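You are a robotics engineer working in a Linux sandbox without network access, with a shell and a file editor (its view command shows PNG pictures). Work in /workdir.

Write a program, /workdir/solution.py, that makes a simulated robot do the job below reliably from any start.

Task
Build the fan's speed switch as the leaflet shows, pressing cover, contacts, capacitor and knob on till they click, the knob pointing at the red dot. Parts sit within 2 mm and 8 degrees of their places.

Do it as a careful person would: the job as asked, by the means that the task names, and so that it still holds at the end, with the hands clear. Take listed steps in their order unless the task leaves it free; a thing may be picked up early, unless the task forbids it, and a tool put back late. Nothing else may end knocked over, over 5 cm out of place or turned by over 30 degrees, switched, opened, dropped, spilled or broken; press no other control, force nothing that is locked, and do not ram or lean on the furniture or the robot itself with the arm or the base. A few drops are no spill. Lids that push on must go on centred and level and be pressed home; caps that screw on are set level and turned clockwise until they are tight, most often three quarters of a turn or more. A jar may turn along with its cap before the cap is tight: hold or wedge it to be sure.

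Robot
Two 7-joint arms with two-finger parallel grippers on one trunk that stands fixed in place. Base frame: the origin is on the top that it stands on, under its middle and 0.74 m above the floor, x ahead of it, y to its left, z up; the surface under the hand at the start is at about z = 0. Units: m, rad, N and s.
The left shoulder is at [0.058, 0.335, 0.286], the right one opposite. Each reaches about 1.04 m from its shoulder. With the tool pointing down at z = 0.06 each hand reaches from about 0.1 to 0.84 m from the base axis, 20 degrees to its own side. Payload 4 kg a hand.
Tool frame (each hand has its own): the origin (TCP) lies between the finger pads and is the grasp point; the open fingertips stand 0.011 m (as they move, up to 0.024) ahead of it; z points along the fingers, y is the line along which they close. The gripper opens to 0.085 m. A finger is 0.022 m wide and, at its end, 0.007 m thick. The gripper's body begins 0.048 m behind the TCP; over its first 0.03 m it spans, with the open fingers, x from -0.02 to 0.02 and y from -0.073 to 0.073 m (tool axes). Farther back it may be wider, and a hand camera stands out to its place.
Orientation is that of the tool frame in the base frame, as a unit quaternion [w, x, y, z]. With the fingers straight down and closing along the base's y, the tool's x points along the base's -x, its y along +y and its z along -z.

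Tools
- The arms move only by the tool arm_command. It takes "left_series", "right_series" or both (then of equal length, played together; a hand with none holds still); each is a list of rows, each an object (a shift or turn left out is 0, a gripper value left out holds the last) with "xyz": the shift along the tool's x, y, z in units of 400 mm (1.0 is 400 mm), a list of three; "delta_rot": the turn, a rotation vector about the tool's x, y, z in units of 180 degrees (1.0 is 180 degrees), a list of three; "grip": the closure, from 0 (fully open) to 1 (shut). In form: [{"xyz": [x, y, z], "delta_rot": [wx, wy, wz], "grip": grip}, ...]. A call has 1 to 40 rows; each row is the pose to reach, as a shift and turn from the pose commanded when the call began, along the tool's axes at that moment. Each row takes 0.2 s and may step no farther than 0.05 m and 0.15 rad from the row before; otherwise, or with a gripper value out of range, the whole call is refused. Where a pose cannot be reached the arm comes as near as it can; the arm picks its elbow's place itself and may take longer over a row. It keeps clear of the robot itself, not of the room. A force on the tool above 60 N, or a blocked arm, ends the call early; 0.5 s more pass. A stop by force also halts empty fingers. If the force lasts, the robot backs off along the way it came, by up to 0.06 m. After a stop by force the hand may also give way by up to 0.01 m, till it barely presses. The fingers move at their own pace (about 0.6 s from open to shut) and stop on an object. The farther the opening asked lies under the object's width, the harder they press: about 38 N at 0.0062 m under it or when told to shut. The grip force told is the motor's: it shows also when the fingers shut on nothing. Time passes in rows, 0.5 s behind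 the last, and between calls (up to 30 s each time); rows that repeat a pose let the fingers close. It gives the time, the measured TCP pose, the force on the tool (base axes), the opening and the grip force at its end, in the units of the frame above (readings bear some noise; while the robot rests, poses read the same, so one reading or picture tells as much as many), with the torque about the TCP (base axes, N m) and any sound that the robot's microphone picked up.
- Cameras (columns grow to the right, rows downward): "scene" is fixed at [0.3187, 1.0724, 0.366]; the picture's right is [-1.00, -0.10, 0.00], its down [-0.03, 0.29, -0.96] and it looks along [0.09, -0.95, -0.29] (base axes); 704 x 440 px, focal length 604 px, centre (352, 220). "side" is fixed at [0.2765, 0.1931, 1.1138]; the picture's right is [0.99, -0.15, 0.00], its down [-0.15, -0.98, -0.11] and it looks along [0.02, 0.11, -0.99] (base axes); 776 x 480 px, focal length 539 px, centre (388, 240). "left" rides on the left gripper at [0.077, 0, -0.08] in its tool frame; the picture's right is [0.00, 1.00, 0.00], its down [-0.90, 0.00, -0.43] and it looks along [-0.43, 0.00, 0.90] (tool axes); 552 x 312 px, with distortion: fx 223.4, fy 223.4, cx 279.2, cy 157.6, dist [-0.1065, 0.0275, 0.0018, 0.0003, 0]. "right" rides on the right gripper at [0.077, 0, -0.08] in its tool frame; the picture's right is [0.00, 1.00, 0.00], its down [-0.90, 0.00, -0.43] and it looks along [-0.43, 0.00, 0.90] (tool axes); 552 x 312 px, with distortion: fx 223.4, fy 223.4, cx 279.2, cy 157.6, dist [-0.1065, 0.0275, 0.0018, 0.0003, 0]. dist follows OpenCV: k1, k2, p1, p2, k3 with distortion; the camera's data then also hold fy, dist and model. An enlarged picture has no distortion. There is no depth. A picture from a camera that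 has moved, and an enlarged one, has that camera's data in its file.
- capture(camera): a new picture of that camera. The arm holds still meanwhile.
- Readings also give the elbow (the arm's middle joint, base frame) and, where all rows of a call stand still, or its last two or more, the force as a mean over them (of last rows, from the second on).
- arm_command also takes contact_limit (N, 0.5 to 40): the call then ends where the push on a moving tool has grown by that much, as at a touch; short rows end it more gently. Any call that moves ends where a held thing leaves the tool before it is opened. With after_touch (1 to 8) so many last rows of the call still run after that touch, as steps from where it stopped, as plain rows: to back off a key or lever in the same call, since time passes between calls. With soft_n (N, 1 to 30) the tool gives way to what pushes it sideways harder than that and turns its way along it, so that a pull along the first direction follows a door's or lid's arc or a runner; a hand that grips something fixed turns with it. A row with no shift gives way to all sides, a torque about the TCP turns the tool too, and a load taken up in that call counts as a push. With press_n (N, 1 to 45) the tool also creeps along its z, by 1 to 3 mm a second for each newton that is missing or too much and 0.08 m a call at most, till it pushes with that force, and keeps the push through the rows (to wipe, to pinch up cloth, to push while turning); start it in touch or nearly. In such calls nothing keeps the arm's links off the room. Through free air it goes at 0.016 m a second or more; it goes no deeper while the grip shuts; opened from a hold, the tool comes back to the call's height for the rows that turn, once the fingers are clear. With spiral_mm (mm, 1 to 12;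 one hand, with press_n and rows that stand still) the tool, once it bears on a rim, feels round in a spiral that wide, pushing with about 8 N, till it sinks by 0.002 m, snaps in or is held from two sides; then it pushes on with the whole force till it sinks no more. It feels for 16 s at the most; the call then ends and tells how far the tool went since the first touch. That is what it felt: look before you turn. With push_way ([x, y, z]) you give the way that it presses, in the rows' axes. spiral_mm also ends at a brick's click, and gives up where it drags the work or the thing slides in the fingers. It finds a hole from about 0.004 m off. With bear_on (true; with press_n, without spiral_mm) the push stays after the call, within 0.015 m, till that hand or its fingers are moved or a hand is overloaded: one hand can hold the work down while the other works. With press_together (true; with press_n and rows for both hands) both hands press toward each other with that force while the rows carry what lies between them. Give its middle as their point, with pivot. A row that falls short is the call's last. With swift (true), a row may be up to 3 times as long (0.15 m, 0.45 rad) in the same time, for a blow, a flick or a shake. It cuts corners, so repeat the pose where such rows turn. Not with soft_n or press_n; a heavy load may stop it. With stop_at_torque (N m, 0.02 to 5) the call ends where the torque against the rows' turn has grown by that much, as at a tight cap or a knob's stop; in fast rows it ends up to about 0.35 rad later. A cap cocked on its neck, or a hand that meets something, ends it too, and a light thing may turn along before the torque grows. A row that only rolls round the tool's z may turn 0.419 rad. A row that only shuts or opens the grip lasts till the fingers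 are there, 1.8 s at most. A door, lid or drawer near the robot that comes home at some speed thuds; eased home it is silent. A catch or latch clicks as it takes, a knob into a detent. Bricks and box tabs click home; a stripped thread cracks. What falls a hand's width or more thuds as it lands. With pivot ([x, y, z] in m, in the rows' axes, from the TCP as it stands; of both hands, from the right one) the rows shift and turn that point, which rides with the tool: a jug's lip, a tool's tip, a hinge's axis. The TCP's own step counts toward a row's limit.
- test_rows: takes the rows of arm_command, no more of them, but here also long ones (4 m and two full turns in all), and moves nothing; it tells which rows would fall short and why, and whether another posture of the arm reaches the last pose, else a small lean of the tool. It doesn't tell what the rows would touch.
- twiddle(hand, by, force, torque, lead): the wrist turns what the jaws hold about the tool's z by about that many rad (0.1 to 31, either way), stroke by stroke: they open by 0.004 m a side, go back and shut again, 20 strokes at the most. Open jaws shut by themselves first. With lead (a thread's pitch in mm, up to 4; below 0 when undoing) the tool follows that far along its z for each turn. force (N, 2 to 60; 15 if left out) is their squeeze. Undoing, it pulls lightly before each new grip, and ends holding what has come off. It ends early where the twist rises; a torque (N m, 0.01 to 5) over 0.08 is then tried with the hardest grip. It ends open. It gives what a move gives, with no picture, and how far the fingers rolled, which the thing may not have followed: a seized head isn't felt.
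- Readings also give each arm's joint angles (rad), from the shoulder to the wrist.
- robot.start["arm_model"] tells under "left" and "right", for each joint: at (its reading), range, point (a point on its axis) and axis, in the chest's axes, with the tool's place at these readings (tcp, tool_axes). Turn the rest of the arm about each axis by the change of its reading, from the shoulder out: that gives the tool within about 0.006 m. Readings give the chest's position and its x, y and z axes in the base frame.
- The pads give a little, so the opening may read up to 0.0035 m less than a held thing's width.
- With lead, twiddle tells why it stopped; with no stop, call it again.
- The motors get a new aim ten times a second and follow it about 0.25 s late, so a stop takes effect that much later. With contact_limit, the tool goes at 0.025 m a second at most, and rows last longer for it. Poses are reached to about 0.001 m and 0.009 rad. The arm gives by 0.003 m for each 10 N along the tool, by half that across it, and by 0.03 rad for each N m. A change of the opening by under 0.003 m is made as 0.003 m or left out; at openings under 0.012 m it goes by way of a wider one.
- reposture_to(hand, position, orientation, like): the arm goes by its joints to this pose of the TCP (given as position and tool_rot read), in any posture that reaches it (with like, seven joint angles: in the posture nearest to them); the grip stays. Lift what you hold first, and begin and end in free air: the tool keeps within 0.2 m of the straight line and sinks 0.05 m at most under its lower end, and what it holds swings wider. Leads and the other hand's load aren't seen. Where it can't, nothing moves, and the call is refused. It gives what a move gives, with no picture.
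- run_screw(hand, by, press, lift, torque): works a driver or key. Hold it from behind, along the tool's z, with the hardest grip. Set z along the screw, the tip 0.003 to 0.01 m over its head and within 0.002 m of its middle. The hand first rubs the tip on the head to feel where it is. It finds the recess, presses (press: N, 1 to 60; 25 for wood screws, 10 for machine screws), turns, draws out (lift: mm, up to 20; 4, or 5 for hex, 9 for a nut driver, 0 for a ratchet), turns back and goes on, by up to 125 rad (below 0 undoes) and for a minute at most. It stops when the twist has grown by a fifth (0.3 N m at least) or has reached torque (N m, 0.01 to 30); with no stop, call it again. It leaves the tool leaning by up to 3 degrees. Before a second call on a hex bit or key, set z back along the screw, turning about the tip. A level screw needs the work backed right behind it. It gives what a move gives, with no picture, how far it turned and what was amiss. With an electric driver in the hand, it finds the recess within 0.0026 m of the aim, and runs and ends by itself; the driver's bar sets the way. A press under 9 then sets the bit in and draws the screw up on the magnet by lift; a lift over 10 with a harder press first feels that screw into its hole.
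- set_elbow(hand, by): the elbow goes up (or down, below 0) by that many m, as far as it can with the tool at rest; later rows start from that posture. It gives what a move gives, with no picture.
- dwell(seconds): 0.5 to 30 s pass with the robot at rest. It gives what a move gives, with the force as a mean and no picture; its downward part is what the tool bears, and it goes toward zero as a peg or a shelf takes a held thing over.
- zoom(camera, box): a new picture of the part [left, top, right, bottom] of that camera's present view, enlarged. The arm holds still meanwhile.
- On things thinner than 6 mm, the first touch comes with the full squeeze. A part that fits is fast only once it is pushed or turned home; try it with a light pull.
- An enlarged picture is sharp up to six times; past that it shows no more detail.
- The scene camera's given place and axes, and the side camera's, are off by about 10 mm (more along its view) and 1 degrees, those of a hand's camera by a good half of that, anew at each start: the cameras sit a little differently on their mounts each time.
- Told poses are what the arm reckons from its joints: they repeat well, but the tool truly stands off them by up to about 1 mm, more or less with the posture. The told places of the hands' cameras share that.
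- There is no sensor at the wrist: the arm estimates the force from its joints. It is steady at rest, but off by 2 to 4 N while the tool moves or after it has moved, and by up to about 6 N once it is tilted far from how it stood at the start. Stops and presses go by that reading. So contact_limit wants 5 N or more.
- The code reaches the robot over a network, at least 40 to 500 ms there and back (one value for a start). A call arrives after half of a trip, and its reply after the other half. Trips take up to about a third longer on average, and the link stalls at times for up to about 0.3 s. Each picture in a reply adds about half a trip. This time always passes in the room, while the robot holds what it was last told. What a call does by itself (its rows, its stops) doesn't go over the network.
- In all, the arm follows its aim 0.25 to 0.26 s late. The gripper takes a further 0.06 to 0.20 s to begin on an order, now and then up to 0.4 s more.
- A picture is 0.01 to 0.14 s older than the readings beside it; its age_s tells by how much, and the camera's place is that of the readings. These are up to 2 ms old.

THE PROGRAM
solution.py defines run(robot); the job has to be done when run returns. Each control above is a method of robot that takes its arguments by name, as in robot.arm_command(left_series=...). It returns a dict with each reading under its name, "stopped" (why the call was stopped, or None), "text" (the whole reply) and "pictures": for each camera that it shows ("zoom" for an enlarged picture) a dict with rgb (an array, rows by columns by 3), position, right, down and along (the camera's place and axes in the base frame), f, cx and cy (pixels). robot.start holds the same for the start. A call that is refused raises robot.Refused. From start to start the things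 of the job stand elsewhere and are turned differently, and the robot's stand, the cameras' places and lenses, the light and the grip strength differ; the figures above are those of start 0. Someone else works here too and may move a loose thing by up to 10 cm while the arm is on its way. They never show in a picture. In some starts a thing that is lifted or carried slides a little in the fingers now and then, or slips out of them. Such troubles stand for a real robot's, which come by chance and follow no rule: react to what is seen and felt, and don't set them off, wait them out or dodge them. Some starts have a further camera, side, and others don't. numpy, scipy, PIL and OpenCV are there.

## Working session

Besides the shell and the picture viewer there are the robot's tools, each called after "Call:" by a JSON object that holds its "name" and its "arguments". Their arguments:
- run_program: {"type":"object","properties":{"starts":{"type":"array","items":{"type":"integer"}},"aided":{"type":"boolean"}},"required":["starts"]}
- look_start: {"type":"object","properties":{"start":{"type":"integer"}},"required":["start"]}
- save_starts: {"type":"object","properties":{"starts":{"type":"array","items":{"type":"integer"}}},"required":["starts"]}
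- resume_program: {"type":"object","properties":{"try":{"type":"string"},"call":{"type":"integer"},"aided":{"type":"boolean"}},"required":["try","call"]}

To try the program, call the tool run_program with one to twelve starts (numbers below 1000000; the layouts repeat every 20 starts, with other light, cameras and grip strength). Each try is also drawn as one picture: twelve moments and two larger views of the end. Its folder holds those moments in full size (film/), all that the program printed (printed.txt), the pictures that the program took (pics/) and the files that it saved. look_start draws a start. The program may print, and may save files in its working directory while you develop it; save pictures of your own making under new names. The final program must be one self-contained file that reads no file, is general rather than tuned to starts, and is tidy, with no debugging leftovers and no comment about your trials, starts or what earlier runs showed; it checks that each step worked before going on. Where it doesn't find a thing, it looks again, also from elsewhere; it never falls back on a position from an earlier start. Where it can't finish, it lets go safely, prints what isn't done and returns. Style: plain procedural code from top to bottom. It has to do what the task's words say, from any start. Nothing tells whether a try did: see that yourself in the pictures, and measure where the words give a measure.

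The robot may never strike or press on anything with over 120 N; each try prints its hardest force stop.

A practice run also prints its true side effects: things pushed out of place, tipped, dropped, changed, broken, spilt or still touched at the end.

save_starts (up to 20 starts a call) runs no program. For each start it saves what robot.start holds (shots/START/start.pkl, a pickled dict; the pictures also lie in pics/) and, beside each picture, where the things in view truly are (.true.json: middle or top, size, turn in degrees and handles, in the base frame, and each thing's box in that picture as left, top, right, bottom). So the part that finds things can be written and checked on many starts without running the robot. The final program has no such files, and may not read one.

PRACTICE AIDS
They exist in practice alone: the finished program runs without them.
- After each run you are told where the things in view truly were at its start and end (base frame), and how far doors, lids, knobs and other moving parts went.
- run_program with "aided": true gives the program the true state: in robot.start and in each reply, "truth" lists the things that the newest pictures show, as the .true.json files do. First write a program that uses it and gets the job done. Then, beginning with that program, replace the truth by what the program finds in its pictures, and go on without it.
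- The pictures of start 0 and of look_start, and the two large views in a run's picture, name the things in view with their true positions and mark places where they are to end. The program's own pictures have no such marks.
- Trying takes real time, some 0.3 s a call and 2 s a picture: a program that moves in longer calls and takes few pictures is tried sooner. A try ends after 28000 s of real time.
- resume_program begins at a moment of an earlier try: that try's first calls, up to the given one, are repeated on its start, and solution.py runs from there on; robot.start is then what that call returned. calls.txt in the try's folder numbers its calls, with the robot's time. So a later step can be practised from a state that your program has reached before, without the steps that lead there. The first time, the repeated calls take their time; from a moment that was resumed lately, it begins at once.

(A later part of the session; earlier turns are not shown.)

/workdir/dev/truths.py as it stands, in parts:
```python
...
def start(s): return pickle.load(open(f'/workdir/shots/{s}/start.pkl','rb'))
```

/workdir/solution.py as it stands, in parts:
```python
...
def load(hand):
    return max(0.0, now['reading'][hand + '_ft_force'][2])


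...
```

Call:
{"name": "run_program", "arguments": {"starts": [677,697,581,2241,2101,2004,2237,2097,2217,2157,2177,2137], "aided": true}}

```text
start 677: the program ran to its end; ended at 57 s after 42 calls; force stops 0; side effects: none; picture: runs/064_start677/film.png
truly, at the start (base frame, m): weighted fan foot middle [0.232, -0.101, 0.025], turned -87.0 degrees; key spring middle [0.156, 0.215, 0.011], turned -88.0 degrees; red switch key middle [0.221, 0.129, 0.017], turned -88.0 degrees; key spring middle [0.157, 0.171, 0.011], turned -88.0 degrees; white switch key middle [0.218, 0.217, 0.017], turned -88.0 degrees; key spring middle [0.159, 0.127, 0.011], turned -88.0 degrees; yellow switch key middle [0.222, 0.085, 0.017], turned -88.0 degrees; key spring middle [0.161, 0.083, 0.011], turned -88.0 degrees; blue switch key middle [0.219, 0.173, 0.017], turned -88.0 degrees; latch bar middle [0.292, 0.154, 0.012], turned -88.0 degrees; contact block middle [0.168, -0.269, 0.016], turned -90.0 degrees; contact block middle [0.168, -0.325, 0.016], turned -90.0 degrees; contact block middle [0.168, -0.381, 0.016], turned -90.0 degrees; switch cover middle [0.3, -0.325, 0.014], turned -90.0 degrees; capacitor middle [0.224, -0.281, 0.019], turned -90.0 degrees; timer knob middle [0.224, -0.369, 0.013], turned -90.0 degrees
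truly, at the end (base frame, m): weighted fan foot middle [0.232, -0.101, 0.025], turned -87.0 degrees; key spring middle [0.156, 0.215, 0.011], turned -88.0 degrees; red switch key middle [0.221, 0.129, 0.017], turned -88.0 degrees; key spring middle [0.157, 0.171, 0.011], turned -88.0 degrees; white switch key middle [0.218, 0.217, 0.017], turned -88.0 degrees; key spring middle [0.159, 0.127, 0.011], turned -88.0 degrees; yellow switch key middle [0.222, 0.085, 0.017], turned -88.0 degrees; key spring middle [0.161, 0.083, 0.011], turned -88.0 degrees; blue switch key middle [0.219, 0.173, 0.017], turned -88.0 degrees; latch bar middle [0.292, 0.154, 0.012], turned -88.0 degrees; contact block middle [0.168, -0.269, 0.016], turned -90.0 degrees; contact block middle [0.168, -0.325, 0.016], turned -90.0 degrees; contact block middle [0.168, -0.381, 0.016], turned -90.0 degrees; switch cover middle [0.3, -0.325, 0.014], turned -90.0 degrees; capacitor middle [0.224, -0.281, 0.019], turned -90.0 degrees; timer knob middle [0.224, -0.369, 0.013], turned -90.0 degrees
Stopped: probe. Not done: latch bar, spring, spring, spring, spring, red key, white key, yellow key, blue key, cover, contact, contact, contact, capacitor, knob.

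start 697: the program ran to its end; ended at 65 s after 41 calls; force stops 0; side effects: none; picture: runs/064_start697/film.png
truly, at the start (base frame, m): weighted fan foot middle [0.232, -0.101, 0.025], turned -87.0 degrees; key spring middle [0.156, 0.215, 0.011], turned -88.0 degrees; red switch key middle [0.221, 0.129, 0.017], turned -88.0 degrees; key spring middle [0.157, 0.171, 0.011], turned -88.0 degrees; white switch key middle [0.218, 0.217, 0.017], turned -88.0 degrees; key spring middle [0.159, 0.127, 0.011], turned -88.0 degrees; yellow switch key middle [0.222, 0.085, 0.017], turned -88.0 degrees; key spring middle [0.161, 0.083, 0.011], turned -88.0 degrees; blue switch key middle [0.219, 0.173, 0.017], turned -88.0 degrees; latch bar middle [0.292, 0.154, 0.012], turned -88.0 degrees; contact block middle [0.168, -0.269, 0.016], turned -90.0 degrees; contact block middle [0.168, -0.325, 0.016], turned -90.0 degrees; contact block middle [0.168, -0.381, 0.016], turned -90.0 degrees; switch cover middle [0.3, -0.325, 0.014], turned -90.0 degrees; capacitor middle [0.224, -0.281, 0.019], turned -90.0 degrees; timer knob middle [0.224, -0.369, 0.013], turned -90.0 degrees
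truly, at the end (base frame, m): weighted fan foot middle [0.232, -0.101, 0.025], turned -87.0 degrees; key spring middle [0.156, 0.215, 0.011], turned -88.0 degrees; red switch key middle [0.221, 0.129, 0.017], turned -88.0 degrees; key spring middle [0.157, 0.171, 0.011], turned -88.0 degrees; white switch key middle [0.218, 0.217, 0.017], turned -88.0 degrees; key spring middle [0.159, 0.127, 0.011], turned -88.0 degrees; yellow switch key middle [0.222, 0.085, 0.017], turned -88.0 degrees; key spring middle [0.161, 0.083, 0.011], turned -88.0 degrees; blue switch key middle [0.219, 0.173, 0.017], turned -88.0 degrees; latch bar middle [0.292, 0.154, 0.012], turned -88.0 degrees; contact block middle [0.168, -0.269, 0.016], turned -90.0 degrees; contact block middle [0.168, -0.325, 0.016], turned -90.0 degrees; contact block middle [0.168, -0.381, 0.016], turned -90.0 degrees; switch cover middle [0.3, -0.325, 0.014], turned -90.0 degrees; capacitor middle [0.224, -0.281, 0.019], turned -90.0 degrees; timer knob middle [0.224, -0.369, 0.013], turned -90.0 degrees
Stopped: probe. Not done: latch bar, spring, spring, spring, spring, red key, white key, yellow key, blue key, cover, contact, contact, contact, capacitor, knob.

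start 581: the program ran to its end; ended at 93 s after 55 calls; force stops 0; side effects: none; picture: runs/064_start581/film.png
truly, at the start (base frame, m): weighted fan foot middle [0.232, -0.088, 0.025], turned -101.0 degrees; key spring middle [0.155, 0.219, 0.011], turned -88.0 degrees; red switch key middle [0.219, 0.133, 0.017], turned -88.0 degrees; key spring middle [0.156, 0.175, 0.011], turned -88.0 degrees; white switch key middle [0.217, 0.221, 0.017], turned -88.0 degrees; key spring middle [0.157, 0.131, 0.011], turned -88.0 degrees; yellow switch key middle [0.221, 0.089, 0.017], turned -88.0 degrees; key spring middle [0.159, 0.087, 0.011], turned -88.0 degrees; blue switch key middle [0.218, 0.177, 0.017], turned -88.0 degrees; latch bar middle [0.291, 0.158, 0.012], turned -88.0 degrees; contact block middle [0.168, -0.269, 0.016], turned -90.0 degrees; contact block middle [0.168, -0.325, 0.016], turned -90.0 degrees; contact block middle [0.168, -0.381, 0.016], turned -90.0 degrees; switch cover middle [0.3, -0.325, 0.014], turned -90.0 degrees; capacitor middle [0.224, -0.281, 0.019], turned -90.0 degrees; timer knob middle [0.224, -0.369, 0.013], turned -90.0 degrees
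truly, at the end (base frame, m): weighted fan foot middle [0.232, -0.088, 0.025], turned -101.0 degrees; key spring middle [0.155, 0.219, 0.011], turned -88.0 degrees; red switch key middle [0.219, 0.133, 0.017], turned -88.0 degrees; key spring middle [0.156, 0.175, 0.011], turned -88.0 degrees; white switch key middle [0.217, 0.221, 0.017], turned -88.0 degrees; key spring middle [0.157, 0.131, 0.011], turned -88.0 degrees; yellow switch key middle [0.221, 0.089, 0.017], turned -88.0 degrees; key spring middle [0.159, 0.087, 0.011], turned -88.0 degrees; blue switch key middle [0.218, 0.177, 0.017], turned -88.0 degrees; latch bar middle [0.291, 0.158, 0.012], turned -88.0 degrees; contact block middle [0.168, -0.269, 0.016], turned -90.0 degrees; contact block middle [0.168, -0.325, 0.016], turned -90.0 degrees; contact block middle [0.168, -0.381, 0.016], turned -90.0 degrees; switch cover middle [0.3, -0.325, 0.014], turned -90.0 degrees; capacitor middle [0.224, -0.281, 0.019], turned -90.0 degrees; timer knob middle [0.224, -0.369, 0.013], turned -90.0 degrees
Stopped: probe. Not done: latch bar, spring, spring, spring, spring, red key, white key, yellow key, blue key, cover, contact, contact, contact, capacitor, knob.

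start 2241: the program ran to its end; ended at 2 s after 2 calls; force stops 0; side effects: none; picture: runs/064_start2241/film.png
truly, at the start (base frame, m): weighted fan foot middle [0.232, -0.088, 0.025], turned -101.0 degrees; key spring middle [0.155, 0.219, 0.011], turned -88.0 degrees; red switch key middle [0.219, 0.133, 0.017], turned -88.0 degrees; key spring middle [0.156, 0.175, 0.011], turned -88.0 degrees; white switch key middle [0.217, 0.221, 0.017], turned -88.0 degrees; key spring middle [0.157, 0.131, 0.011], turned -88.0 degrees; yellow switch key middle [0.221, 0.089, 0.017], turned -88.0 degrees; key spring middle [0.159, 0.087, 0.011], turned -88.0 degrees; blue switch key middle [0.218, 0.177, 0.017], turned -88.0 degrees; latch bar middle [0.291, 0.158, 0.012], turned -88.0 degrees; contact block middle [0.168, -0.269, 0.016], turned -90.0 degrees; contact block middle [0.168, -0.325, 0.016], turned -90.0 degrees; contact block middle [0.168, -0.381, 0.016], turned -90.0 degrees; switch cover middle [0.3, -0.325, 0.014], turned -90.0 degrees; capacitor middle [0.224, -0.281, 0.019], turned -90.0 degrees; timer knob middle [0.224, -0.369, 0.013], turned -90.0 degrees
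truly, at the end (base frame, m): weighted fan foot middle [0.232, -0.088, 0.025], turned -101.0 degrees; key spring middle [0.155, 0.219, 0.011], turned -88.0 degrees; red switch key middle [0.219, 0.133, 0.017], turned -88.0 degrees; key spring middle [0.156, 0.175, 0.011], turned -88.0 degrees; white switch key middle [0.217, 0.221, 0.017], turned -88.0 degrees; key spring middle [0.157, 0.131, 0.011], turned -88.0 degrees; yellow switch key middle [0.221, 0.089, 0.017], turned -88.0 degrees; key spring middle [0.159, 0.087, 0.011], turned -88.0 degrees; blue switch key middle [0.218, 0.177, 0.017], turned -88.0 degrees; latch bar middle [0.291, 0.158, 0.012], turned -88.0 degrees; contact block middle [0.168, -0.269, 0.016], turned -90.0 degrees; contact block middle [0.168, -0.325, 0.016], turned -90.0 degrees; contact block middle [0.168, -0.381, 0.016], turned -90.0 degrees; switch cover middle [0.3, -0.325, 0.014], turned -90.0 degrees; capacitor middle [0.224, -0.281, 0.019], turned -90.0 degrees; timer knob middle [0.224, -0.369, 0.013], turned -90.0 degrees
Stopped: the left arm met something on its way in. Not done: latch bar, spring, spring, spring, spring, red key, white key, yellow key, blue key, cover, contact, contact, contact, capacitor, knob.

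start 2101: the program ran to its end; ended at 43 s after 34 calls; force stops 0; side effects: none; picture: runs/064_start2101/film.png
truly, at the start (base frame, m): weighted fan foot middle [0.232, -0.088, 0.025], turned -101.0 degrees; key spring middle [0.155, 0.219, 0.011], turned -88.0 degrees; red switch key middle [0.219, 0.133, 0.017], turned -88.0 degrees; key spring middle [0.156, 0.175, 0.011], turned -88.0 degrees; white switch key middle [0.217, 0.221, 0.017], turned -88.0 degrees; key spring middle [0.157, 0.131, 0.011], turned -88.0 degrees; yellow switch key middle [0.221, 0.089, 0.017], turned -88.0 degrees; key spring middle [0.159, 0.087, 0.011], turned -88.0 degrees; blue switch key middle [0.218, 0.177, 0.017], turned -88.0 degrees; latch bar middle [0.291, 0.158, 0.012], turned -88.0 degrees; contact block middle [0.168, -0.269, 0.016], turned -90.0 degrees; contact block middle [0.168, -0.325, 0.016], turned -90.0 degrees; contact block middle [0.168, -0.381, 0.016], turned -90.0 degrees; switch cover middle [0.3, -0.325, 0.014], turned -90.0 degrees; capacitor middle [0.224, -0.281, 0.019], turned -90.0 degrees; timer knob middle [0.224, -0.369, 0.013], turned -90.0 degrees
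truly, at the end (base frame, m): weighted fan foot middle [0.232, -0.088, 0.025], turned -101.0 degrees; key spring middle [0.155, 0.219, 0.011], turned -88.0 degrees; red switch key middle [0.219, 0.133, 0.017], turned -88.0 degrees; key spring middle [0.156, 0.175, 0.011], turned -88.0 degrees; white switch key middle [0.217, 0.221, 0.017], turned -88.0 degrees; key spring middle [0.157, 0.131, 0.011], turned -88.0 degrees; yellow switch key middle [0.221, 0.089, 0.017], turned -88.0 degrees; key spring middle [0.159, 0.087, 0.011], turned -88.0 degrees; blue switch key middle [0.218, 0.177, 0.017], turned -88.0 degrees; latch bar middle [0.291, 0.158, 0.012], turned -88.0 degrees; contact block middle [0.168, -0.269, 0.016], turned -90.0 degrees; contact block middle [0.168, -0.325, 0.016], turned -90.0 degrees; contact block middle [0.168, -0.381, 0.016], turned -90.0 degrees; switch cover middle [0.3, -0.325, 0.014], turned -90.0 degrees; capacitor middle [0.224, -0.281, 0.019], turned -90.0 degrees; timer knob middle [0.224, -0.369, 0.013], turned -90.0 degrees
Stopped: probe. Not done: latch bar, spring, spring, spring, spring, red key, white key, yellow key, blue key, cover, contact, contact, contact, capacitor, knob.

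start 2004: the program ran to its end; ended at 51 s after 36 calls; force stops 0; side effects: none; picture: runs/064_start2004/film.png
truly, at the start (base frame, m): weighted fan foot middle [0.214, -0.085, 0.025], turned -84.0 degrees; key spring middle [0.153, 0.223, 0.011], turned -86.0 degrees; red switch key middle [0.221, 0.139, 0.017], turned -86.0 degrees; key spring middle [0.156, 0.179, 0.011], turned -86.0 degrees; white switch key middle [0.215, 0.227, 0.017], turned -86.0 degrees; key spring middle [0.159, 0.135, 0.011], turned -86.0 degrees; yellow switch key middle [0.224, 0.096, 0.017], turned -86.0 degrees; key spring middle [0.162, 0.091, 0.011], turned -86.0 degrees; blue switch key middle [0.218, 0.183, 0.017], turned -86.0 degrees; latch bar middle [0.291, 0.166, 0.012], turned -86.0 degrees; contact block middle [0.173, -0.262, 0.016], turned -91.0 degrees; contact block middle [0.172, -0.318, 0.016], turned -91.0 degrees; contact block middle [0.172, -0.374, 0.016], turned -91.0 degrees; switch cover middle [0.304, -0.32, 0.014], turned -91.0 degrees; capacitor middle [0.229, -0.275, 0.019], turned -91.0 degrees; timer knob middle [0.228, -0.363, 0.013], turned -91.0 degrees
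truly, at the end (base frame, m): weighted fan foot middle [0.214, -0.085, 0.025], turned -84.0 degrees; key spring middle [0.153, 0.223, 0.011], turned -86.0 degrees; red switch key middle [0.221, 0.139, 0.017], turned -86.0 degrees; key spring middle [0.156, 0.179, 0.011], turned -86.0 degrees; white switch key middle [0.215, 0.227, 0.017], turned -86.0 degrees; key spring middle [0.159, 0.135, 0.011], turned -86.0 degrees; yellow switch key middle [0.224, 0.096, 0.017], turned -86.0 degrees; key spring middle [0.162, 0.091, 0.011], turned -86.0 degrees; blue switch key middle [0.218, 0.183, 0.017], turned -86.0 degrees; latch bar middle [0.291, 0.166, 0.012], turned -86.0 degrees; contact block middle [0.173, -0.262, 0.016], turned -91.0 degrees; contact block middle [0.172, -0.318, 0.016], turned -91.0 degrees; contact block middle [0.172, -0.374, 0.016], turned -91.0 degrees; switch cover middle [0.304, -0.32, 0.014], turned -91.0 degrees; capacitor middle [0.229, -0.275, 0.019], turned -91.0 degrees; timer knob middle [0.228, -0.363, 0.013], turned -91.0 degrees
Stopped: probe. Not done: latch bar, spring, spring, spring, spring, red key, white key, yellow key, blue key, cover, contact, contact, contact, capacitor, knob.

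start 2237: the program ran to its end; ended at 112 s after 63 calls; force stops 0; side effects: none; picture: runs/064_start2237/film.png
truly, at the start (base frame, m): weighted fan foot middle [0.232, -0.101, 0.025], turned -87.0 degrees; key spring middle [0.156, 0.215, 0.011], turned -88.0 degrees; red switch key middle [0.221, 0.129, 0.017], turned -88.0 degrees; key spring middle [0.157, 0.171, 0.011], turned -88.0 degrees; white switch key middle [0.218, 0.217, 0.017], turned -88.0 degrees; key spring middle [0.159, 0.127, 0.011], turned -88.0 degrees; yellow switch key middle [0.222, 0.085, 0.017], turned -88.0 degrees; key spring middle [0.161, 0.083, 0.011], turned -88.0 degrees; blue switch key middle [0.219, 0.173, 0.017], turned -88.0 degrees; latch bar middle [0.292, 0.154, 0.012], turned -88.0 degrees; contact block middle [0.168, -0.269, 0.016], turned -90.0 degrees; contact block middle [0.168, -0.325, 0.016], turned -90.0 degrees; contact block middle [0.168, -0.381, 0.016], turned -90.0 degrees; switch cover middle [0.3, -0.325, 0.014], turned -90.0 degrees; capacitor middle [0.224, -0.281, 0.019], turned -90.0 degrees; timer knob middle [0.224, -0.369, 0.013], turned -90.0 degrees
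truly, at the end (base frame, m): weighted fan foot middle [0.232, -0.101, 0.025], turned -87.0 degrees; key spring middle [0.156, 0.215, 0.011], turned -88.0 degrees; red switch key middle [0.221, 0.129, 0.017], turned -88.0 degrees; key spring middle [0.157, 0.171, 0.011], turned -88.0 degrees; white switch key middle [0.218, 0.217, 0.017], turned -88.0 degrees; key spring middle [0.159, 0.127, 0.011], turned -88.0 degrees; yellow switch key middle [0.222, 0.085, 0.017], turned -88.0 degrees; key spring middle [0.161, 0.083, 0.011], turned -88.0 degrees; blue switch key middle [0.219, 0.173, 0.017], turned -88.0 degrees; latch bar middle [0.292, 0.154, 0.012], turned -88.0 degrees; contact block middle [0.168, -0.269, 0.016], turned -90.0 degrees; contact block middle [0.168, -0.325, 0.016], turned -90.0 degrees; contact block middle [0.168, -0.381, 0.016], turned -90.0 degrees; switch cover middle [0.3, -0.325, 0.014], turned -90.0 degrees; capacitor middle [0.224, -0.281, 0.019], turned -90.0 degrees; timer knob middle [0.224, -0.369, 0.013], turned -90.0 degrees
Stopped: probe. Not done: latch bar, spring, spring, spring, spring, red key, white key, yellow key, blue key, cover, contact, contact, contact, capacitor, knob.

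start 2097: the program ran to its end; ended at 101 s after 63 calls; force stops 0; side effects: none; picture: runs/064_start2097/film.png
truly, at the start (base frame, m): weighted fan foot middle [0.232, -0.101, 0.025], turned -87.0 degrees; key spring middle [0.156, 0.215, 0.011], turned -88.0 degrees; red switch key middle [0.221, 0.129, 0.017], turned -88.0 degrees; key spring middle [0.157, 0.171, 0.011], turned -88.0 degrees; white switch key middle [0.218, 0.217, 0.017], turned -88.0 degrees; key spring middle [0.159, 0.127, 0.011], turned -88.0 degrees; yellow switch key middle [0.222, 0.085, 0.017], turned -88.0 degrees; key spring middle [0.161, 0.083, 0.011], turned -88.0 degrees; blue switch key middle [0.219, 0.173, 0.017], turned -88.0 degrees; latch bar middle [0.292, 0.154, 0.012], turned -88.0 degrees; contact block middle [0.168, -0.269, 0.016], turned -90.0 degrees; contact block middle [0.168, -0.325, 0.016], turned -90.0 degrees; contact block middle [0.168, -0.381, 0.016], turned -90.0 degrees; switch cover middle [0.3, -0.325, 0.014], turned -90.0 degrees; capacitor middle [0.224, -0.281, 0.019], turned -90.0 degrees; timer knob middle [0.224, -0.369, 0.013], turned -90.0 degrees
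truly, at the end (base frame, m): weighted fan foot middle [0.232, -0.101, 0.025], turned -87.0 degrees; key spring middle [0.156, 0.215, 0.011], turned -88.0 degrees; red switch key middle [0.221, 0.129, 0.017], turned -88.0 degrees; key spring middle [0.157, 0.171, 0.011], turned -88.0 degrees; white switch key middle [0.218, 0.217, 0.017], turned -88.0 degrees; key spring middle [0.159, 0.127, 0.011], turned -88.0 degrees; yellow switch key middle [0.222, 0.085, 0.017], turned -88.0 degrees; key spring middle [0.161, 0.083, 0.011], turned -88.0 degrees; blue switch key middle [0.219, 0.173, 0.017], turned -88.0 degrees; latch bar middle [0.292, 0.154, 0.012], turned -88.0 degrees; contact block middle [0.168, -0.269, 0.016], turned -90.0 degrees; contact block middle [0.168, -0.325, 0.016], turned -90.0 degrees; contact block middle [0.168, -0.381, 0.016], turned -90.0 degrees; switch cover middle [0.3, -0.325, 0.014], turned -90.0 degrees; capacitor middle [0.224, -0.281, 0.019], turned -90.0 degrees; timer knob middle [0.224, -0.369, 0.013], turned -90.0 degrees
Stopped: probe. Not done: latch bar, spring, spring, spring, spring, red key, white key, yellow key, blue key, cover, contact, contact, contact, capacitor, knob.

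start 2217: the program ran to its end; ended at 92 s after 64 calls; force stops 0; side effects: none; picture: runs/064_start2217/film.png
truly, at the start (base frame, m): weighted fan foot middle [0.232, -0.101, 0.025], turned -87.0 degrees; key spring middle [0.156, 0.215, 0.011], turned -88.0 degrees; red switch key middle [0.221, 0.129, 0.017], turned -88.0 degrees; key spring middle [0.157, 0.171, 0.011], turned -88.0 degrees; white switch key middle [0.218, 0.217, 0.017], turned -88.0 degrees; key spring middle [0.159, 0.127, 0.011], turned -88.0 degrees; yellow switch key middle [0.222, 0.085, 0.017], turned -88.0 degrees; key spring middle [0.161, 0.083, 0.011], turned -88.0 degrees; blue switch key middle [0.219, 0.173, 0.017], turned -88.0 degrees; latch bar middle [0.292, 0.154, 0.012], turned -88.0 degrees; contact block middle [0.168, -0.269, 0.016], turned -90.0 degrees; contact block middle [0.168, -0.325, 0.016], turned -90.0 degrees; contact block middle [0.168, -0.381, 0.016], turned -90.0 degrees; switch cover middle [0.3, -0.325, 0.014], turned -90.0 degrees; capacitor middle [0.224, -0.281, 0.019], turned -90.0 degrees; timer knob middle [0.224, -0.369, 0.013], turned -90.0 degrees
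truly, at the end (base frame, m): weighted fan foot middle [0.232, -0.101, 0.025], turned -87.0 degrees; key spring middle [0.156, 0.215, 0.011], turned -88.0 degrees; red switch key middle [0.221, 0.129, 0.017], turned -88.0 degrees; key spring middle [0.157, 0.171, 0.011], turned -88.0 degrees; white switch key middle [0.218, 0.217, 0.017], turned -88.0 degrees; key spring middle [0.159, 0.127, 0.011], turned -88.0 degrees; yellow switch key middle [0.222, 0.085, 0.017], turned -88.0 degrees; key spring middle [0.161, 0.083, 0.011], turned -88.0 degrees; blue switch key middle [0.219, 0.173, 0.017], turned -88.0 degrees; latch bar middle [0.292, 0.154, 0.012], turned -88.0 degrees; contact block middle [0.168, -0.269, 0.016], turned -90.0 degrees; contact block middle [0.168, -0.325, 0.016], turned -90.0 degrees; contact block middle [0.168, -0.381, 0.016], turned -90.0 degrees; switch cover middle [0.3, -0.325, 0.014], turned -90.0 degrees; capacitor middle [0.224, -0.281, 0.019], turned -90.0 degrees; timer knob middle [0.224, -0.369, 0.013], turned -90.0 degrees
Stopped: probe. Not done: latch bar, spring, spring, spring, spring, red key, white key, yellow key, blue key, cover, contact, contact, contact, capacitor, knob.

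start 2157: the program ran to its end; ended at 108 s after 63 calls; force stops 0; side effects: none; picture: runs/064_start2157/film.png
truly, at the start (base frame, m): weighted fan foot middle [0.232, -0.101, 0.025], turned -87.0 degrees; key spring middle [0.156, 0.215, 0.011], turned -88.0 degrees; red switch key middle [0.221, 0.129, 0.017], turned -88.0 degrees; key spring middle [0.157, 0.171, 0.011], turned -88.0 degrees; white switch key middle [0.218, 0.217, 0.017], turned -88.0 degrees; key spring middle [0.159, 0.127, 0.011], turned -88.0 degrees; yellow switch key middle [0.222, 0.085, 0.017], turned -88.0 degrees; key spring middle [0.161, 0.083, 0.011], turned -88.0 degrees; blue switch key middle [0.219, 0.173, 0.017], turned -88.0 degrees; latch bar middle [0.292, 0.154, 0.012], turned -88.0 degrees; contact block middle [0.168, -0.269, 0.016], turned -90.0 degrees; contact block middle [0.168, -0.325, 0.016], turned -90.0 degrees; contact block middle [0.168, -0.381, 0.016], turned -90.0 degrees; switch cover middle [0.3, -0.325, 0.014], turned -90.0 degrees; capacitor middle [0.224, -0.281, 0.019], turned -90.0 degrees; timer knob middle [0.224, -0.369, 0.013], turned -90.0 degrees
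truly, at the end (base frame, m): weighted fan foot middle [0.232, -0.101, 0.025], turned -87.0 degrees; key spring middle [0.156, 0.215, 0.011], turned -88.0 degrees; red switch key middle [0.221, 0.129, 0.017], turned -88.0 degrees; key spring middle [0.157, 0.171, 0.011], turned -88.0 degrees; white switch key middle [0.218, 0.217, 0.017], turned -88.0 degrees; key spring middle [0.159, 0.127, 0.011], turned -88.0 degrees; yellow switch key middle [0.222, 0.085, 0.017], turned -88.0 degrees; key spring middle [0.161, 0.083, 0.011], turned -88.0 degrees; blue switch key middle [0.219, 0.173, 0.017], turned -88.0 degrees; latch bar middle [0.292, 0.154, 0.012], turned -88.0 degrees; contact block middle [0.168, -0.269, 0.016], turned -90.0 degrees; contact block middle [0.168, -0.325, 0.016], turned -90.0 degrees; contact block middle [0.168, -0.381, 0.016], turned -90.0 degrees; switch cover middle [0.3, -0.325, 0.014], turned -90.0 degrees; capacitor middle [0.224, -0.281, 0.019], turned -90.0 degrees; timer knob middle [0.224, -0.369, 0.013], turned -90.0 degrees
Stopped: probe. Not done: latch bar, spring, spring, spring, spring, red key, white key, yellow key, blue key, cover, contact, contact, contact, capacitor, knob.

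start 2177: the program ran to its end; ended at 68 s after 50 calls; force stops 0; side effects: none; picture: runs/064_start2177/film.png
truly, at the start (base frame, m): weighted fan foot middle [0.232, -0.101, 0.025], turned -87.0 degrees; red switch key middle [0.221, 0.129, 0.017], turned -88.0 degrees; key spring middle [0.157, 0.171, 0.011], turned -88.0 degrees; white switch key middle [0.218, 0.217, 0.017], turned -88.0 degrees; key spring middle [0.159, 0.127, 0.011], turned -88.0 degrees; yellow switch key middle [0.222, 0.085, 0.017], turned -88.0 degrees; key spring middle [0.161, 0.083, 0.011], turned -88.0 degrees; blue switch key middle [0.219, 0.173, 0.017], turned -88.0 degrees; latch bar middle [0.292, 0.154, 0.012], turned -88.0 degrees; contact block middle [0.168, -0.269, 0.016], turned -90.0 degrees; contact block middle [0.168, -0.325, 0.016], turned -90.0 degrees; contact block middle [0.168, -0.381, 0.016], turned -90.0 degrees; switch cover middle [0.3, -0.325, 0.014], turned -90.0 degrees; capacitor middle [0.224, -0.281, 0.019], turned -90.0 degrees; timer knob middle [0.224, -0.369, 0.013], turned -90.0 degrees; switch leaflet middle [0.505, -0.081, 0.133], turned -88.0 degrees
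truly, at the end (base frame, m): weighted fan foot middle [0.232, -0.101, 0.025], turned -87.0 degrees; key spring middle [0.156, 0.215, 0.011], turned -88.0 degrees; red switch key middle [0.221, 0.129, 0.017], turned -88.0 degrees; key spring middle [0.157, 0.171, 0.011], turned -88.0 degrees; white switch key middle [0.218, 0.217, 0.017], turned -88.0 degrees; key spring middle [0.159, 0.127, 0.011], turned -88.0 degrees; yellow switch key middle [0.222, 0.085, 0.017], turned -88.0 degrees; key spring middle [0.161, 0.083, 0.011], turned -88.0 degrees; blue switch key middle [0.219, 0.173, 0.017], turned -88.0 degrees; latch bar middle [0.292, 0.154, 0.012], turned -88.0 degrees; contact block middle [0.168, -0.269, 0.016], turned -90.0 degrees; contact block middle [0.168, -0.325, 0.016], turned -90.0 degrees; contact block middle [0.168, -0.381, 0.016], turned -90.0 degrees; switch cover middle [0.3, -0.325, 0.014], turned -90.0 degrees; capacitor middle [0.224, -0.281, 0.019], turned -90.0 degrees; timer knob middle [0.224, -0.369, 0.013], turned -90.0 degrees
Stopped: probe. Not done: latch bar, spring, spring, spring, spring, red key, white key, yellow key, blue key, cover, contact, contact, contact, capacitor, knob.

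start 2137: the program ran to its end; ended at 62 s after 39 calls; force stops 0; side effects: none; picture: runs/064_start2137/film.png
truly, at the start (base frame, m): weighted fan foot middle [0.232, -0.101, 0.025], turned -87.0 degrees; key spring middle [0.156, 0.215, 0.011], turned -88.0 degrees; red switch key middle [0.221, 0.129, 0.017], turned -88.0 degrees; key spring middle [0.157, 0.171, 0.011], turned -88.0 degrees; white switch key middle [0.218, 0.217, 0.017], turned -88.0 degrees; key spring middle [0.159, 0.127, 0.011], turned -88.0 degrees; yellow switch key middle [0.222, 0.085, 0.017], turned -88.0 degrees; key spring middle [0.161, 0.083, 0.011], turned -88.0 degrees; blue switch key middle [0.219, 0.173, 0.017], turned -88.0 degrees; latch bar middle [0.292, 0.154, 0.012], turned -88.0 degrees; contact block middle [0.168, -0.269, 0.016], turned -90.0 degrees; contact block middle [0.168, -0.325, 0.016], turned -90.0 degrees; contact block middle [0.168, -0.381, 0.016], turned -90.0 degrees; switch cover middle [0.3, -0.325, 0.014], turned -90.0 degrees; capacitor middle [0.224, -0.281, 0.019], turned -90.0 degrees; timer knob middle [0.224, -0.369, 0.013], turned -90.0 degrees
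truly, at the end (base frame, m): weighted fan foot middle [0.232, -0.101, 0.025], turned -87.0 degrees; key spring middle [0.156, 0.215, 0.011], turned -88.0 degrees; red switch key middle [0.221, 0.129, 0.017], turned -88.0 degrees; key spring middle [0.157, 0.171, 0.011], turned -88.0 degrees; white switch key middle [0.218, 0.217, 0.017], turned -88.0 degrees; key spring middle [0.159, 0.127, 0.011], turned -88.0 degrees; yellow switch key middle [0.222, 0.085, 0.017], turned -88.0 degrees; key spring middle [0.161, 0.083, 0.011], turned -88.0 degrees; blue switch key middle [0.219, 0.173, 0.017], turned -88.0 degrees; latch bar middle [0.292, 0.154, 0.012], turned -88.0 degrees; contact block middle [0.168, -0.269, 0.016], turned -90.0 degrees; contact block middle [0.168, -0.325, 0.016], turned -90.0 degrees; contact block middle [0.168, -0.381, 0.016], turned -90.0 degrees; switch cover middle [0.3, -0.325, 0.014], turned -90.0 degrees; capacitor middle [0.224, -0.281, 0.019], turned -90.0 degrees; timer knob middle [0.224, -0.369, 0.013], turned -90.0 degrees
Stopped: probe. Not done: latch bar, spring, spring, spring, spring, red key, white key, yellow key, blue key, cover, contact, contact, contact, capacitor, knob.
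```

```bash
cd /workdir; for d in runs/064_*; do echo "$d $(grep -c 'leant\|blocked' $d/trace.txt)"; done; echo; cut -c1-420 runs/064_start2241/trace.txt; cat runs/064_start2241/calls.txt | cut -c1-300; grep -h 'leant\|blocked' runs/064_*/trace.txt | cut -c1-400
```

```text
runs/064_start2004 0
runs/064_start2097 0
runs/064_start2101 0
runs/064_start2137 0
runs/064_start2157 0
runs/064_start2177 0
runs/064_start2217 0
runs/064_start2237 0
runs/064_start2241 1
runs/064_start581 0
runs/064_start677 0
runs/064_start697 0

   set_elbow 0.09999999999999998 [0.539, 0.684, -0.098, 0.892, 0.061, 1.566, 2.527] [0.2901, 0.1979, 0.6121] None 0.9
    send l draw_in 14   to [326.1 284.3 200. ] err [ 176.  -224.6   74.5] F [-1.0, -0.4, 0.7] op 0.0853 el [0.252 0.231 0.647] 0.02 q7 2.4 ['the left forearm leant on something, up to 57 N', 'hardest press of base, trunk or arm so far: 55 N', 'stops so far: 1', 'stopped in row 4 (left hand): the arm was blocked; the commanded pose is now the measured one'] t 2.4
!!! TROUBLE draw_in the left arm met something on its way in
real 3 s
1 0.9 s set_elbow
2 2.4 s arm_command
    send l draw_in 14   to [326.1 284.3 200. ] err [ 176.  -224.6   74.5] F [-1.0, -0.4, 0.7] op 0.0853 el [0.252 0.231 0.647] 0.02 q7 2.4 ['the left forearm leant on something, up to 57 N', 'hardest press of base, trunk or arm so far: 55 N', 'stops so far: 1', 'stopped in row 4 (left hand): the arm was blocked; the commanded pose is now the measured one'] t 2.4
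```

```bash
cd /workdir; cp dev/solution_052.py solution.py; cat > dev/t_shelf.py <<'EOF'
import pickle,os,sys
import numpy as np
from scipy.spatial.transform import Rotation
U,F=0.4208,0.3143
def upright(S,W):
    d=W-S; out=np.hypot(*d[:2]); L=np.linalg.norm(d); az=np.arctan2(d[1],d[0])
    e=np.arccos(min(1,(L*L-U*U-F*F)/(2*U*F))); sh=np.arctan2(out,d[2])-np.arctan2(F*np.sin(e),U+F*np.cos(e))
    return S+U*np.array([np.sin(sh)*np.cos(az),np.sin(sh)*np.sin(az),np.cos(sh)])
def dist(P,X=0.327,Z=0.662):
    P=np.atleast_2d(P); return np.hypot(np.maximum(0,X-P[:,0]),np.maximum(0,Z-P[:,2]))
def clear(S,path):
    de=df=1
    for P in path:
        W=P+[0,0,0.3095]; E=upright(S,W); de=min(de,dist(E)[0]); df=min(df,dist(np.linspace(E,W,40)).min())
    return de,df
def starts():
  for n in sorted(map(int,os.listdir('shots'))):
    if n%20 not in (1,4,17,14,19): continue
    s=pickle.load(open('shots/%d/start.pkl'%n,'rb'))
    for h in ('left','right'):
        S=np.r_[s['arm_model'][h]['point'][0][:2],0.286]; e=np.array(s[h+'_elbow']); P=np.array(s[h+'_position'])
        az=np.arctan2(*(e-S)[1::-1]); waz=np.arctan2(*(P-S)[1::-1]); aside=abs(np.hypot(*(e-S)[:2])*np.sin(az-waz))
        inward=1 if h=='right' else -1
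        G=np.r_[S[:2]+0.27*np.array([np.cos(0.17),inward*np.sin(0.17)]),0.2]
        yield n,h,S,e,P,G,aside
def poly(*pts): return np.concatenate([np.linspace(a,b,30) for a,b in zip(pts,pts[1:])])
if __name__=='__main__':
    rows=[]
    for n,h,S,e,P,G,aside in starts():
        if aside>=0.1 or e[2]<0.606: continue
        a=clear(S,poly(P,G))
        if a[1]>0.05: continue
        out=[]
        for low in (0.2,0.15,0.12):
            u=(S-P)*[1,1,0]; u/=np.linalg.norm(u); dz=P[2]-low
            M=P+u*dz*1.0-[0,0,dz]
            out.append(clear(S,poly(P,M,G*[1,1,0]+[0,0,low],G)))
        rows.append((a[1],'%4d L%2d %s P %s ez %.3f f0 %.3f line %.3f %.3f | '%(n,n%20,h[0],np.round(P,2),e[2],dist(np.linspace(e,P+[0,0,.3095],40)).min(),*a)+' | '.join('%.3f %.3f'%o for o in out)))
    for r in sorted(rows): print(r[1])
EOF
python dev/t_shelf.py
```

```text
2137 L17 l P [0.54 0.05 0.3 ] ez 0.626 f0 0.041 line 0.065 0.027 | 0.065 0.035 | 0.065 0.035 | 0.065 0.035
2101 L 1 l P [0.54 0.02 0.3 ] ez 0.617 f0 0.047 line 0.066 0.028 | 0.066 0.039 | 0.066 0.039 | 0.066 0.039
2037 L17 l P [0.54 0.03 0.3 ] ez 0.619 f0 0.046 line 0.065 0.029 | 0.065 0.040 | 0.065 0.040 | 0.065 0.040
2241 L 1 l P [0.54 0.01 0.3 ] ez 0.612 f0 0.050 line 0.067 0.029 | 0.067 0.042 | 0.067 0.042 | 0.067 0.042
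2184 L 4 l P [0.54 0.04 0.29] ez 0.623 f0 0.043 line 0.065 0.029 | 0.065 0.039 | 0.065 0.039 | 0.065 0.039
2004 L 4 l P [0.54 0.02 0.29] ez 0.617 f0 0.048 line 0.066 0.032 | 0.066 0.044 | 0.066 0.044 | 0.066 0.044
2174 L14 r P [0.37 0.05 0.3 ] ez 0.654 f0 0.040 line 0.152 0.035 | 0.152 0.035 | 0.152 0.035 | 0.152 0.035
 117 L17 r P [ 0.3  -0.23  0.33] ez 0.702 f0 0.036 line 0.243 0.036 | 0.243 0.036 | 0.199 0.036 | 0.167 0.036
2057 L17 l P [0.46 0.07 0.26] ez 0.668 f0 0.038 line 0.121 0.038 | 0.121 0.038 | 0.121 0.038 | 0.121 0.038
2159 L19 r P [0.37 0.04 0.3 ] ez 0.667 f0 0.038 line 0.152 0.038 | 0.152 0.038 | 0.152 0.038 | 0.152 0.038
 354 L14 l P [0.42 0.62 0.28] ez 0.669 f0 0.044 line 0.140 0.038 | 0.140 0.038 | 0.140 0.038 | 0.140 0.038
2079 L19 l P [0.41 0.47 0.27] ez 0.695 f0 0.037 line 0.185 0.038 | 0.185 0.038 | 0.185 0.038 | 0.167 0.038
 234 L14 l P [0.42 0.46 0.27] ez 0.694 f0 0.038 line 0.177 0.039 | 0.177 0.039 | 0.177 0.039 | 0.167 0.039
2154 L14 l P [0.41 0.63 0.28] ez 0.670 f0 0.046 line 0.146 0.040 | 0.146 0.040 | 0.146 0.040 | 0.146 0.040
2037 L17 r P [ 0.3  -0.23  0.32] ez 0.698 f0 0.040 line 0.243 0.040 | 0.243 0.040 | 0.199 0.040 | 0.167 0.040
 634 L14 l P [0.41 0.58 0.27] ez 0.684 f0 0.038 line 0.159 0.041 | 0.159 0.041 | 0.159 0.041 | 0.159 0.041
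2094 L14 l P [0.44 0.48 0.26] ez 0.684 f0 0.039 line 0.158 0.041 | 0.158 0.041 | 0.158 0.041 | 0.158 0.041
2044 L 4 l P [0.37 0.06 0.29] ez 0.691 f0 0.041 line 0.182 0.042 | 0.182 0.042 | 0.182 0.042 | 0.167 0.042
2024 L 4 l P [0.37 0.04 0.29] ez 0.687 f0 0.041 line 0.175 0.042 | 0.175 0.042 | 0.175 0.042 | 0.167 0.042
 237 L17 l P [0.46 0.03 0.26] ez 0.656 f0 0.042 line 0.108 0.044 | 0.108 0.044 | 0.108 0.044 | 0.108 0.044
 101 L 1 l P [0.46 0.04 0.25] ez 0.656 f0 0.040 line 0.111 0.044 | 0.111 0.044 | 0.111 0.044 | 0.111 0.044
2034 L14 l P [0.42 0.47 0.26] ez 0.692 f0 0.042 line 0.177 0.044 | 0.177 0.044 | 0.177 0.044 | 0.167 0.044
 641 L 1 l P [0.45 0.08 0.25] ez 0.664 f0 0.039 line 0.120 0.044 | 0.120 0.044 | 0.120 0.044 | 0.120 0.044
2161 L 1 l P [0.46 0.06 0.25] ez 0.660 f0 0.039 line 0.116 0.044 | 0.116 0.044 | 0.116 0.044 | 0.116 0.044
 657 L17 l P [0.46 0.07 0.25] ez 0.660 f0 0.039 line 0.117 0.044 | 0.117 0.044 | 0.117 0.044 | 0.117 0.044
 639 L19 r P [0.37 0.03 0.29] ez 0.671 f0 0.044 line 0.154 0.045 | 0.154 0.045 | 0.154 0.045 | 0.154 0.045
 119 L19 l P [0.43 0.48 0.25] ez 0.676 f0 0.041 line 0.163 0.045 | 0.163 0.045 | 0.163 0.045 | 0.163 0.045
2019 L19 l P [0.41 0.47 0.27] ez 0.692 f0 0.042 line 0.184 0.045 | 0.184 0.045 | 0.184 0.045 | 0.167 0.045
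 104 L 4 l P [0.46 0.03 0.25] ez 0.657 f0 0.044 line 0.108 0.045 | 0.108 0.045 | 0.108 0.045 | 0.108 0.045
 604 L 4 r P [ 0.3  -0.22  0.31] ez 0.702 f0 0.046 line 0.243 0.046 | 0.243 0.046 | 0.199 0.046 | 0.167 0.046
2074 L14 l P [0.43 0.62 0.26] ez 0.671 f0 0.047 line 0.134 0.046 | 0.134 0.046 | 0.134 0.046 | 0.134 0.046
 639 L19 l P [0.47 0.55 0.22] ez 0.662 f0 0.042 line 0.107 0.047 | 0.107 0.047 | 0.107 0.047 | 0.107 0.047
2039 L19 l P [0.4  0.48 0.27] ez 0.694 f0 0.044 line 0.188 0.047 | 0.188 0.047 | 0.188 0.047 | 0.167 0.047
  17 L17 r P [ 0.42 -0.46  0.25] ez 0.682 f0 0.044 line 0.170 0.047 | 0.170 0.047 | 0.170 0.047 | 0.167 0.047
 637 L17 l P [0.46 0.03 0.25] ez 0.651 f0 0.043 line 0.105 0.048 | 0.105 0.048 | 0.105 0.048 | 0.105 0.048
2119 L19 r P [0.38 0.03 0.28] ez 0.670 f0 0.049 line 0.153 0.049 | 0.153 0.049 | 0.153 0.049 | 0.153 0.049
 359 L19 l P [0.37 0.5  0.28] ez 0.700 f0 0.048 line 0.209 0.050 | 0.209 0.050 | 0.199 0.050 | 0.167 0.050
  14 L14 l P [0.45 0.52 0.22] ez 0.669 f0 0.043 line 0.127 0.050 | 0.127 0.050 | 0.127 0.050 | 0.127 0.050
```

View /workdir/runs/064_start2241/film.png

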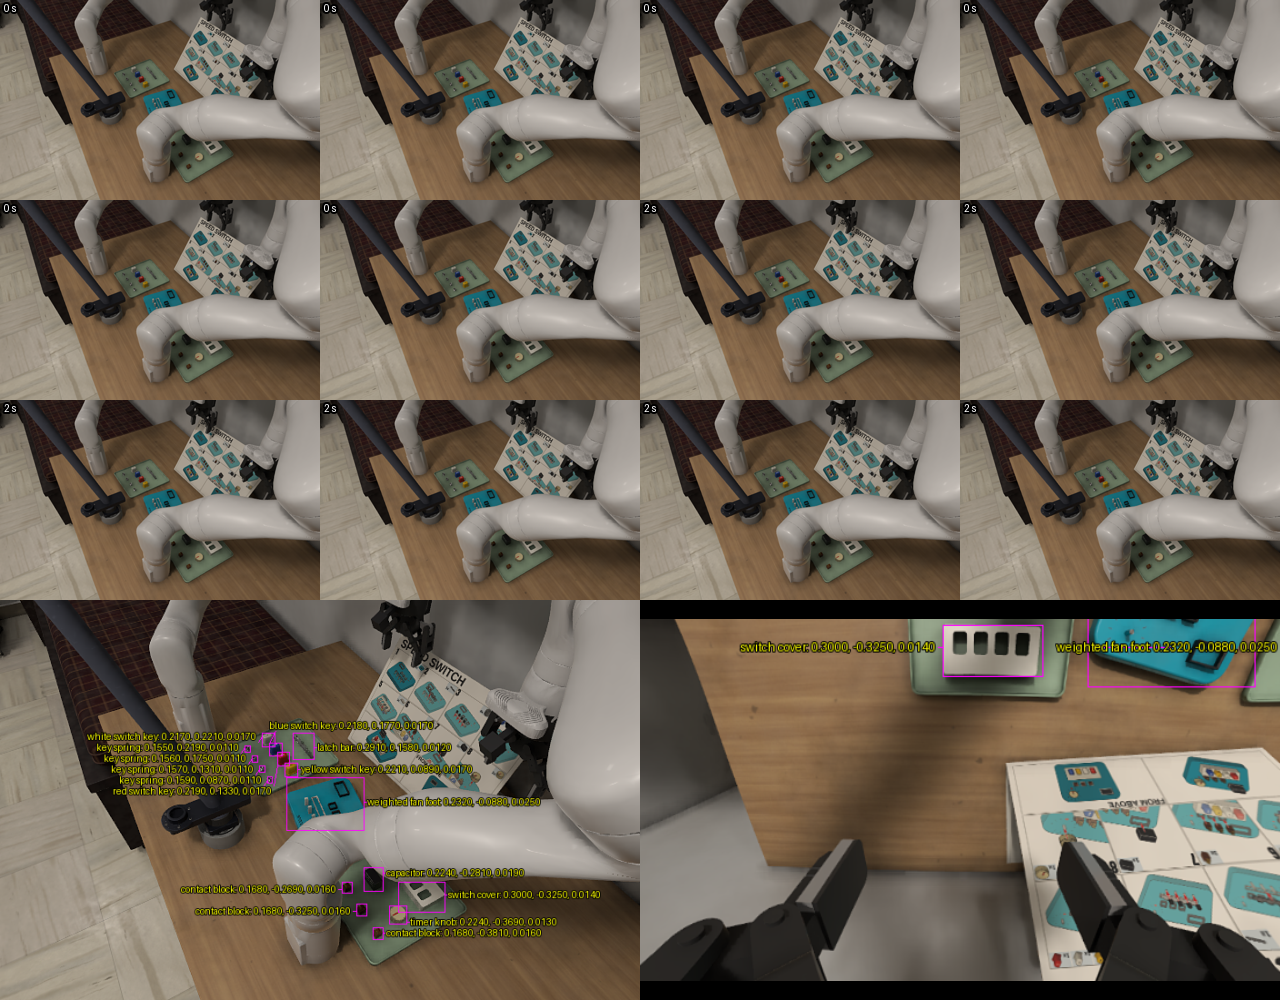

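```bash
cd /workdir; python - <<'EOF'
import json,glob
for n in (2177,0,18):
  for f in glob.glob('shots/%d/pics/*.true.json'%n):
    d=json.load(open(f)); d=d if isinstance(d,list) else d.get('things',d)
    l=[t for t in d if 'leaf' in t['name']]
    if l: print(n,l[0]); break
EOF
cat > dev/t_leaf.py <<'EOF'
import sys; sys.path.insert(0,'dev')
from t_shelf import *
import json,glob
leaf={}; foot={}
for n in sorted(map(int,os.listdir('shots'))):
    for f in glob.glob('shots/%d/pics/*.true.json'%n):
        d=json.load(open(f)); d=d if isinstance(d,list) else d.get('things',d)
        for t in d:
            if 'leaf' in t['name']: leaf[n%20]=t
print({k:(np.round(v['centre'],2).tolist(),v['yaw']) for k,v in sorted(leaf.items())})
EOF
python dev/t_leaf.py
```

```text
2177 {'name': 'switch leaflet', 'centre': [0.505, -0.081, 0.133], 'size': [0.42, 0.193, 0.265], 'yaw': -88.0, 'tilt': 0, 'foot_top_z': [0.0, 0.265], 'box': [123, 178, 281, 405]}
{4: ([0.52, -0.08, 0.13], -90.0), 14: ([0.5, 0.12, 0.13], -92.0), 17: ([0.5, -0.08, 0.13], -88.0), 19: ([0.53, 0.09, 0.13], -86.0)}
```

```bash
cd /workdir; cat > dev/t_leaf.py <<'EOF'
import sys; sys.path.insert(0,'dev')
from t_shelf import *
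import json,glob
L={}
for n in sorted(map(int,os.listdir('shots'))):
    for f in glob.glob('shots/%d/pics/*.true.json'%n):
        d=json.load(open(f)); d=d if isinstance(d,list) else d.get('things',d)
        for t in d: L.setdefault(n%20,{})[t['name']]=t
rows=[]
hand=np.array([(0,0.05,0.015),(0,-0.05,0.015),(0.105,0,-0.06),(0,0.073,-0.04),(0,-0.073,-0.04),(0.1,0.045,-0.07),(0.1,-0.045,-0.07)])
for n in sorted(map(int,os.listdir('shots'))):
    s=pickle.load(open('shots/%d/start.pkl'%n,'rb')); th=L[n%20]
    yaw=np.radians(np.mean([th[k]['yaw'] for k in ('latch bar','switch cover') if k in th])); c=np.array(th['weighted fan foot']['centre'])*[1,1,0]
    ex=np.array([np.cos(yaw),np.sin(yaw),0]); ey=np.array([-np.sin(yaw),np.cos(yaw),0])
    sheet=np.array([c+a*ex+(0.18+0.193*b)*ey+[0,0,0.265*b] for a in np.linspace(-.23,.23,47) for b in np.linspace(0,1,33)])
    for h in ('left','right'):
        S=np.r_[s['arm_model'][h]['point'][0][:2],0.286]; e=np.array(s[h+'_elbow']); P=np.array(s[h+'_position'])
        w,x,y,z=s[h+'_tool_rot']; R=Rotation.from_quat([x,y,z,w]).as_matrix()
        G=np.r_[S[:2]+0.27*np.array([np.cos(0.17),(1 if h=='right' else -1)*np.sin(0.17)]),0.2]
        u=(S-P)*[1,1,0]; reach=np.linalg.norm(u); u/=reach; dz=np.clip(min(P[2]-0.2,reach-0.27),0,1)
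        M=P+u*dz-[0,0,dz]
        f=lambda path:min(np.linalg.norm((p+hand@R.T)[:,None]-sheet,axis=2).min() for p in path)
        rows.append((f(poly(P,M,G)[::3]),'%4d L%2d %s P %s start %.3f line %.3f'%(n,n%20,h[0],np.round(P,2),f([P]),f(poly(P,G)[::2]))))
for r in sorted(rows)[:22]: print('%.3f'%r[0],r[1])
EOF
python dev/t_leaf.py
```

```text
0.037 2004 L 4 l P [0.54 0.02 0.29] start 0.037 line 0.037
0.039 2124 L 4 l P [0.54 0.07 0.29] start 0.039 line 0.039
0.040 2184 L 4 l P [0.54 0.04 0.29] start 0.040 line 0.040
0.041  604 L 4 l P [0.54 0.   0.29] start 0.041 line 0.041
0.049  581 L 1 l P [0.54 0.02 0.28] start 0.049 line 0.049
0.050 2157 L17 l P [0.54 0.01 0.28] start 0.050 line 0.050
0.053 2237 L17 l P [0.54 0.07 0.29] start 0.053 line 0.053
0.055 2197 L17 l P [0.54 0.   0.29] start 0.055 line 0.055
0.055 2097 L17 l P [0.54 0.08 0.29] start 0.055 line 0.055
0.057  115 L15 r P [ 0.36 -0.26  0.24] start 0.057 line 0.057
0.057   15 L15 r P [ 0.36 -0.26  0.24] start 0.057 line 0.057
0.058  603 L 3 r P [ 0.36 -0.26  0.24] start 0.058 line 0.058
0.058    3 L 3 r P [ 0.36 -0.26  0.24] start 0.058 line 0.058
0.058  103 L 3 r P [ 0.36 -0.26  0.24] start 0.058 line 0.058
0.059 2037 L17 l P [0.54 0.03 0.3 ] start 0.059 line 0.059
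0.059 2137 L17 l P [0.54 0.05 0.3 ] start 0.059 line 0.059
0.060 2101 L 1 l P [0.54 0.02 0.3 ] start 0.060 line 0.060
0.061 2241 L 1 l P [0.54 0.01 0.3 ] start 0.061 line 0.061
0.062 2217 L17 l P [ 0.54 -0.02  0.3 ] start 0.062 line 0.062
0.065 2257 L17 l P [ 0.54 -0.01  0.31] start 0.065 line 0.065
0.066  224 L 4 r P [ 0.53 -0.43  0.22] start 0.073 line 0.066
0.068 2084 L 4 l P [0.46 0.05 0.22] start 0.068 line 0.068
```

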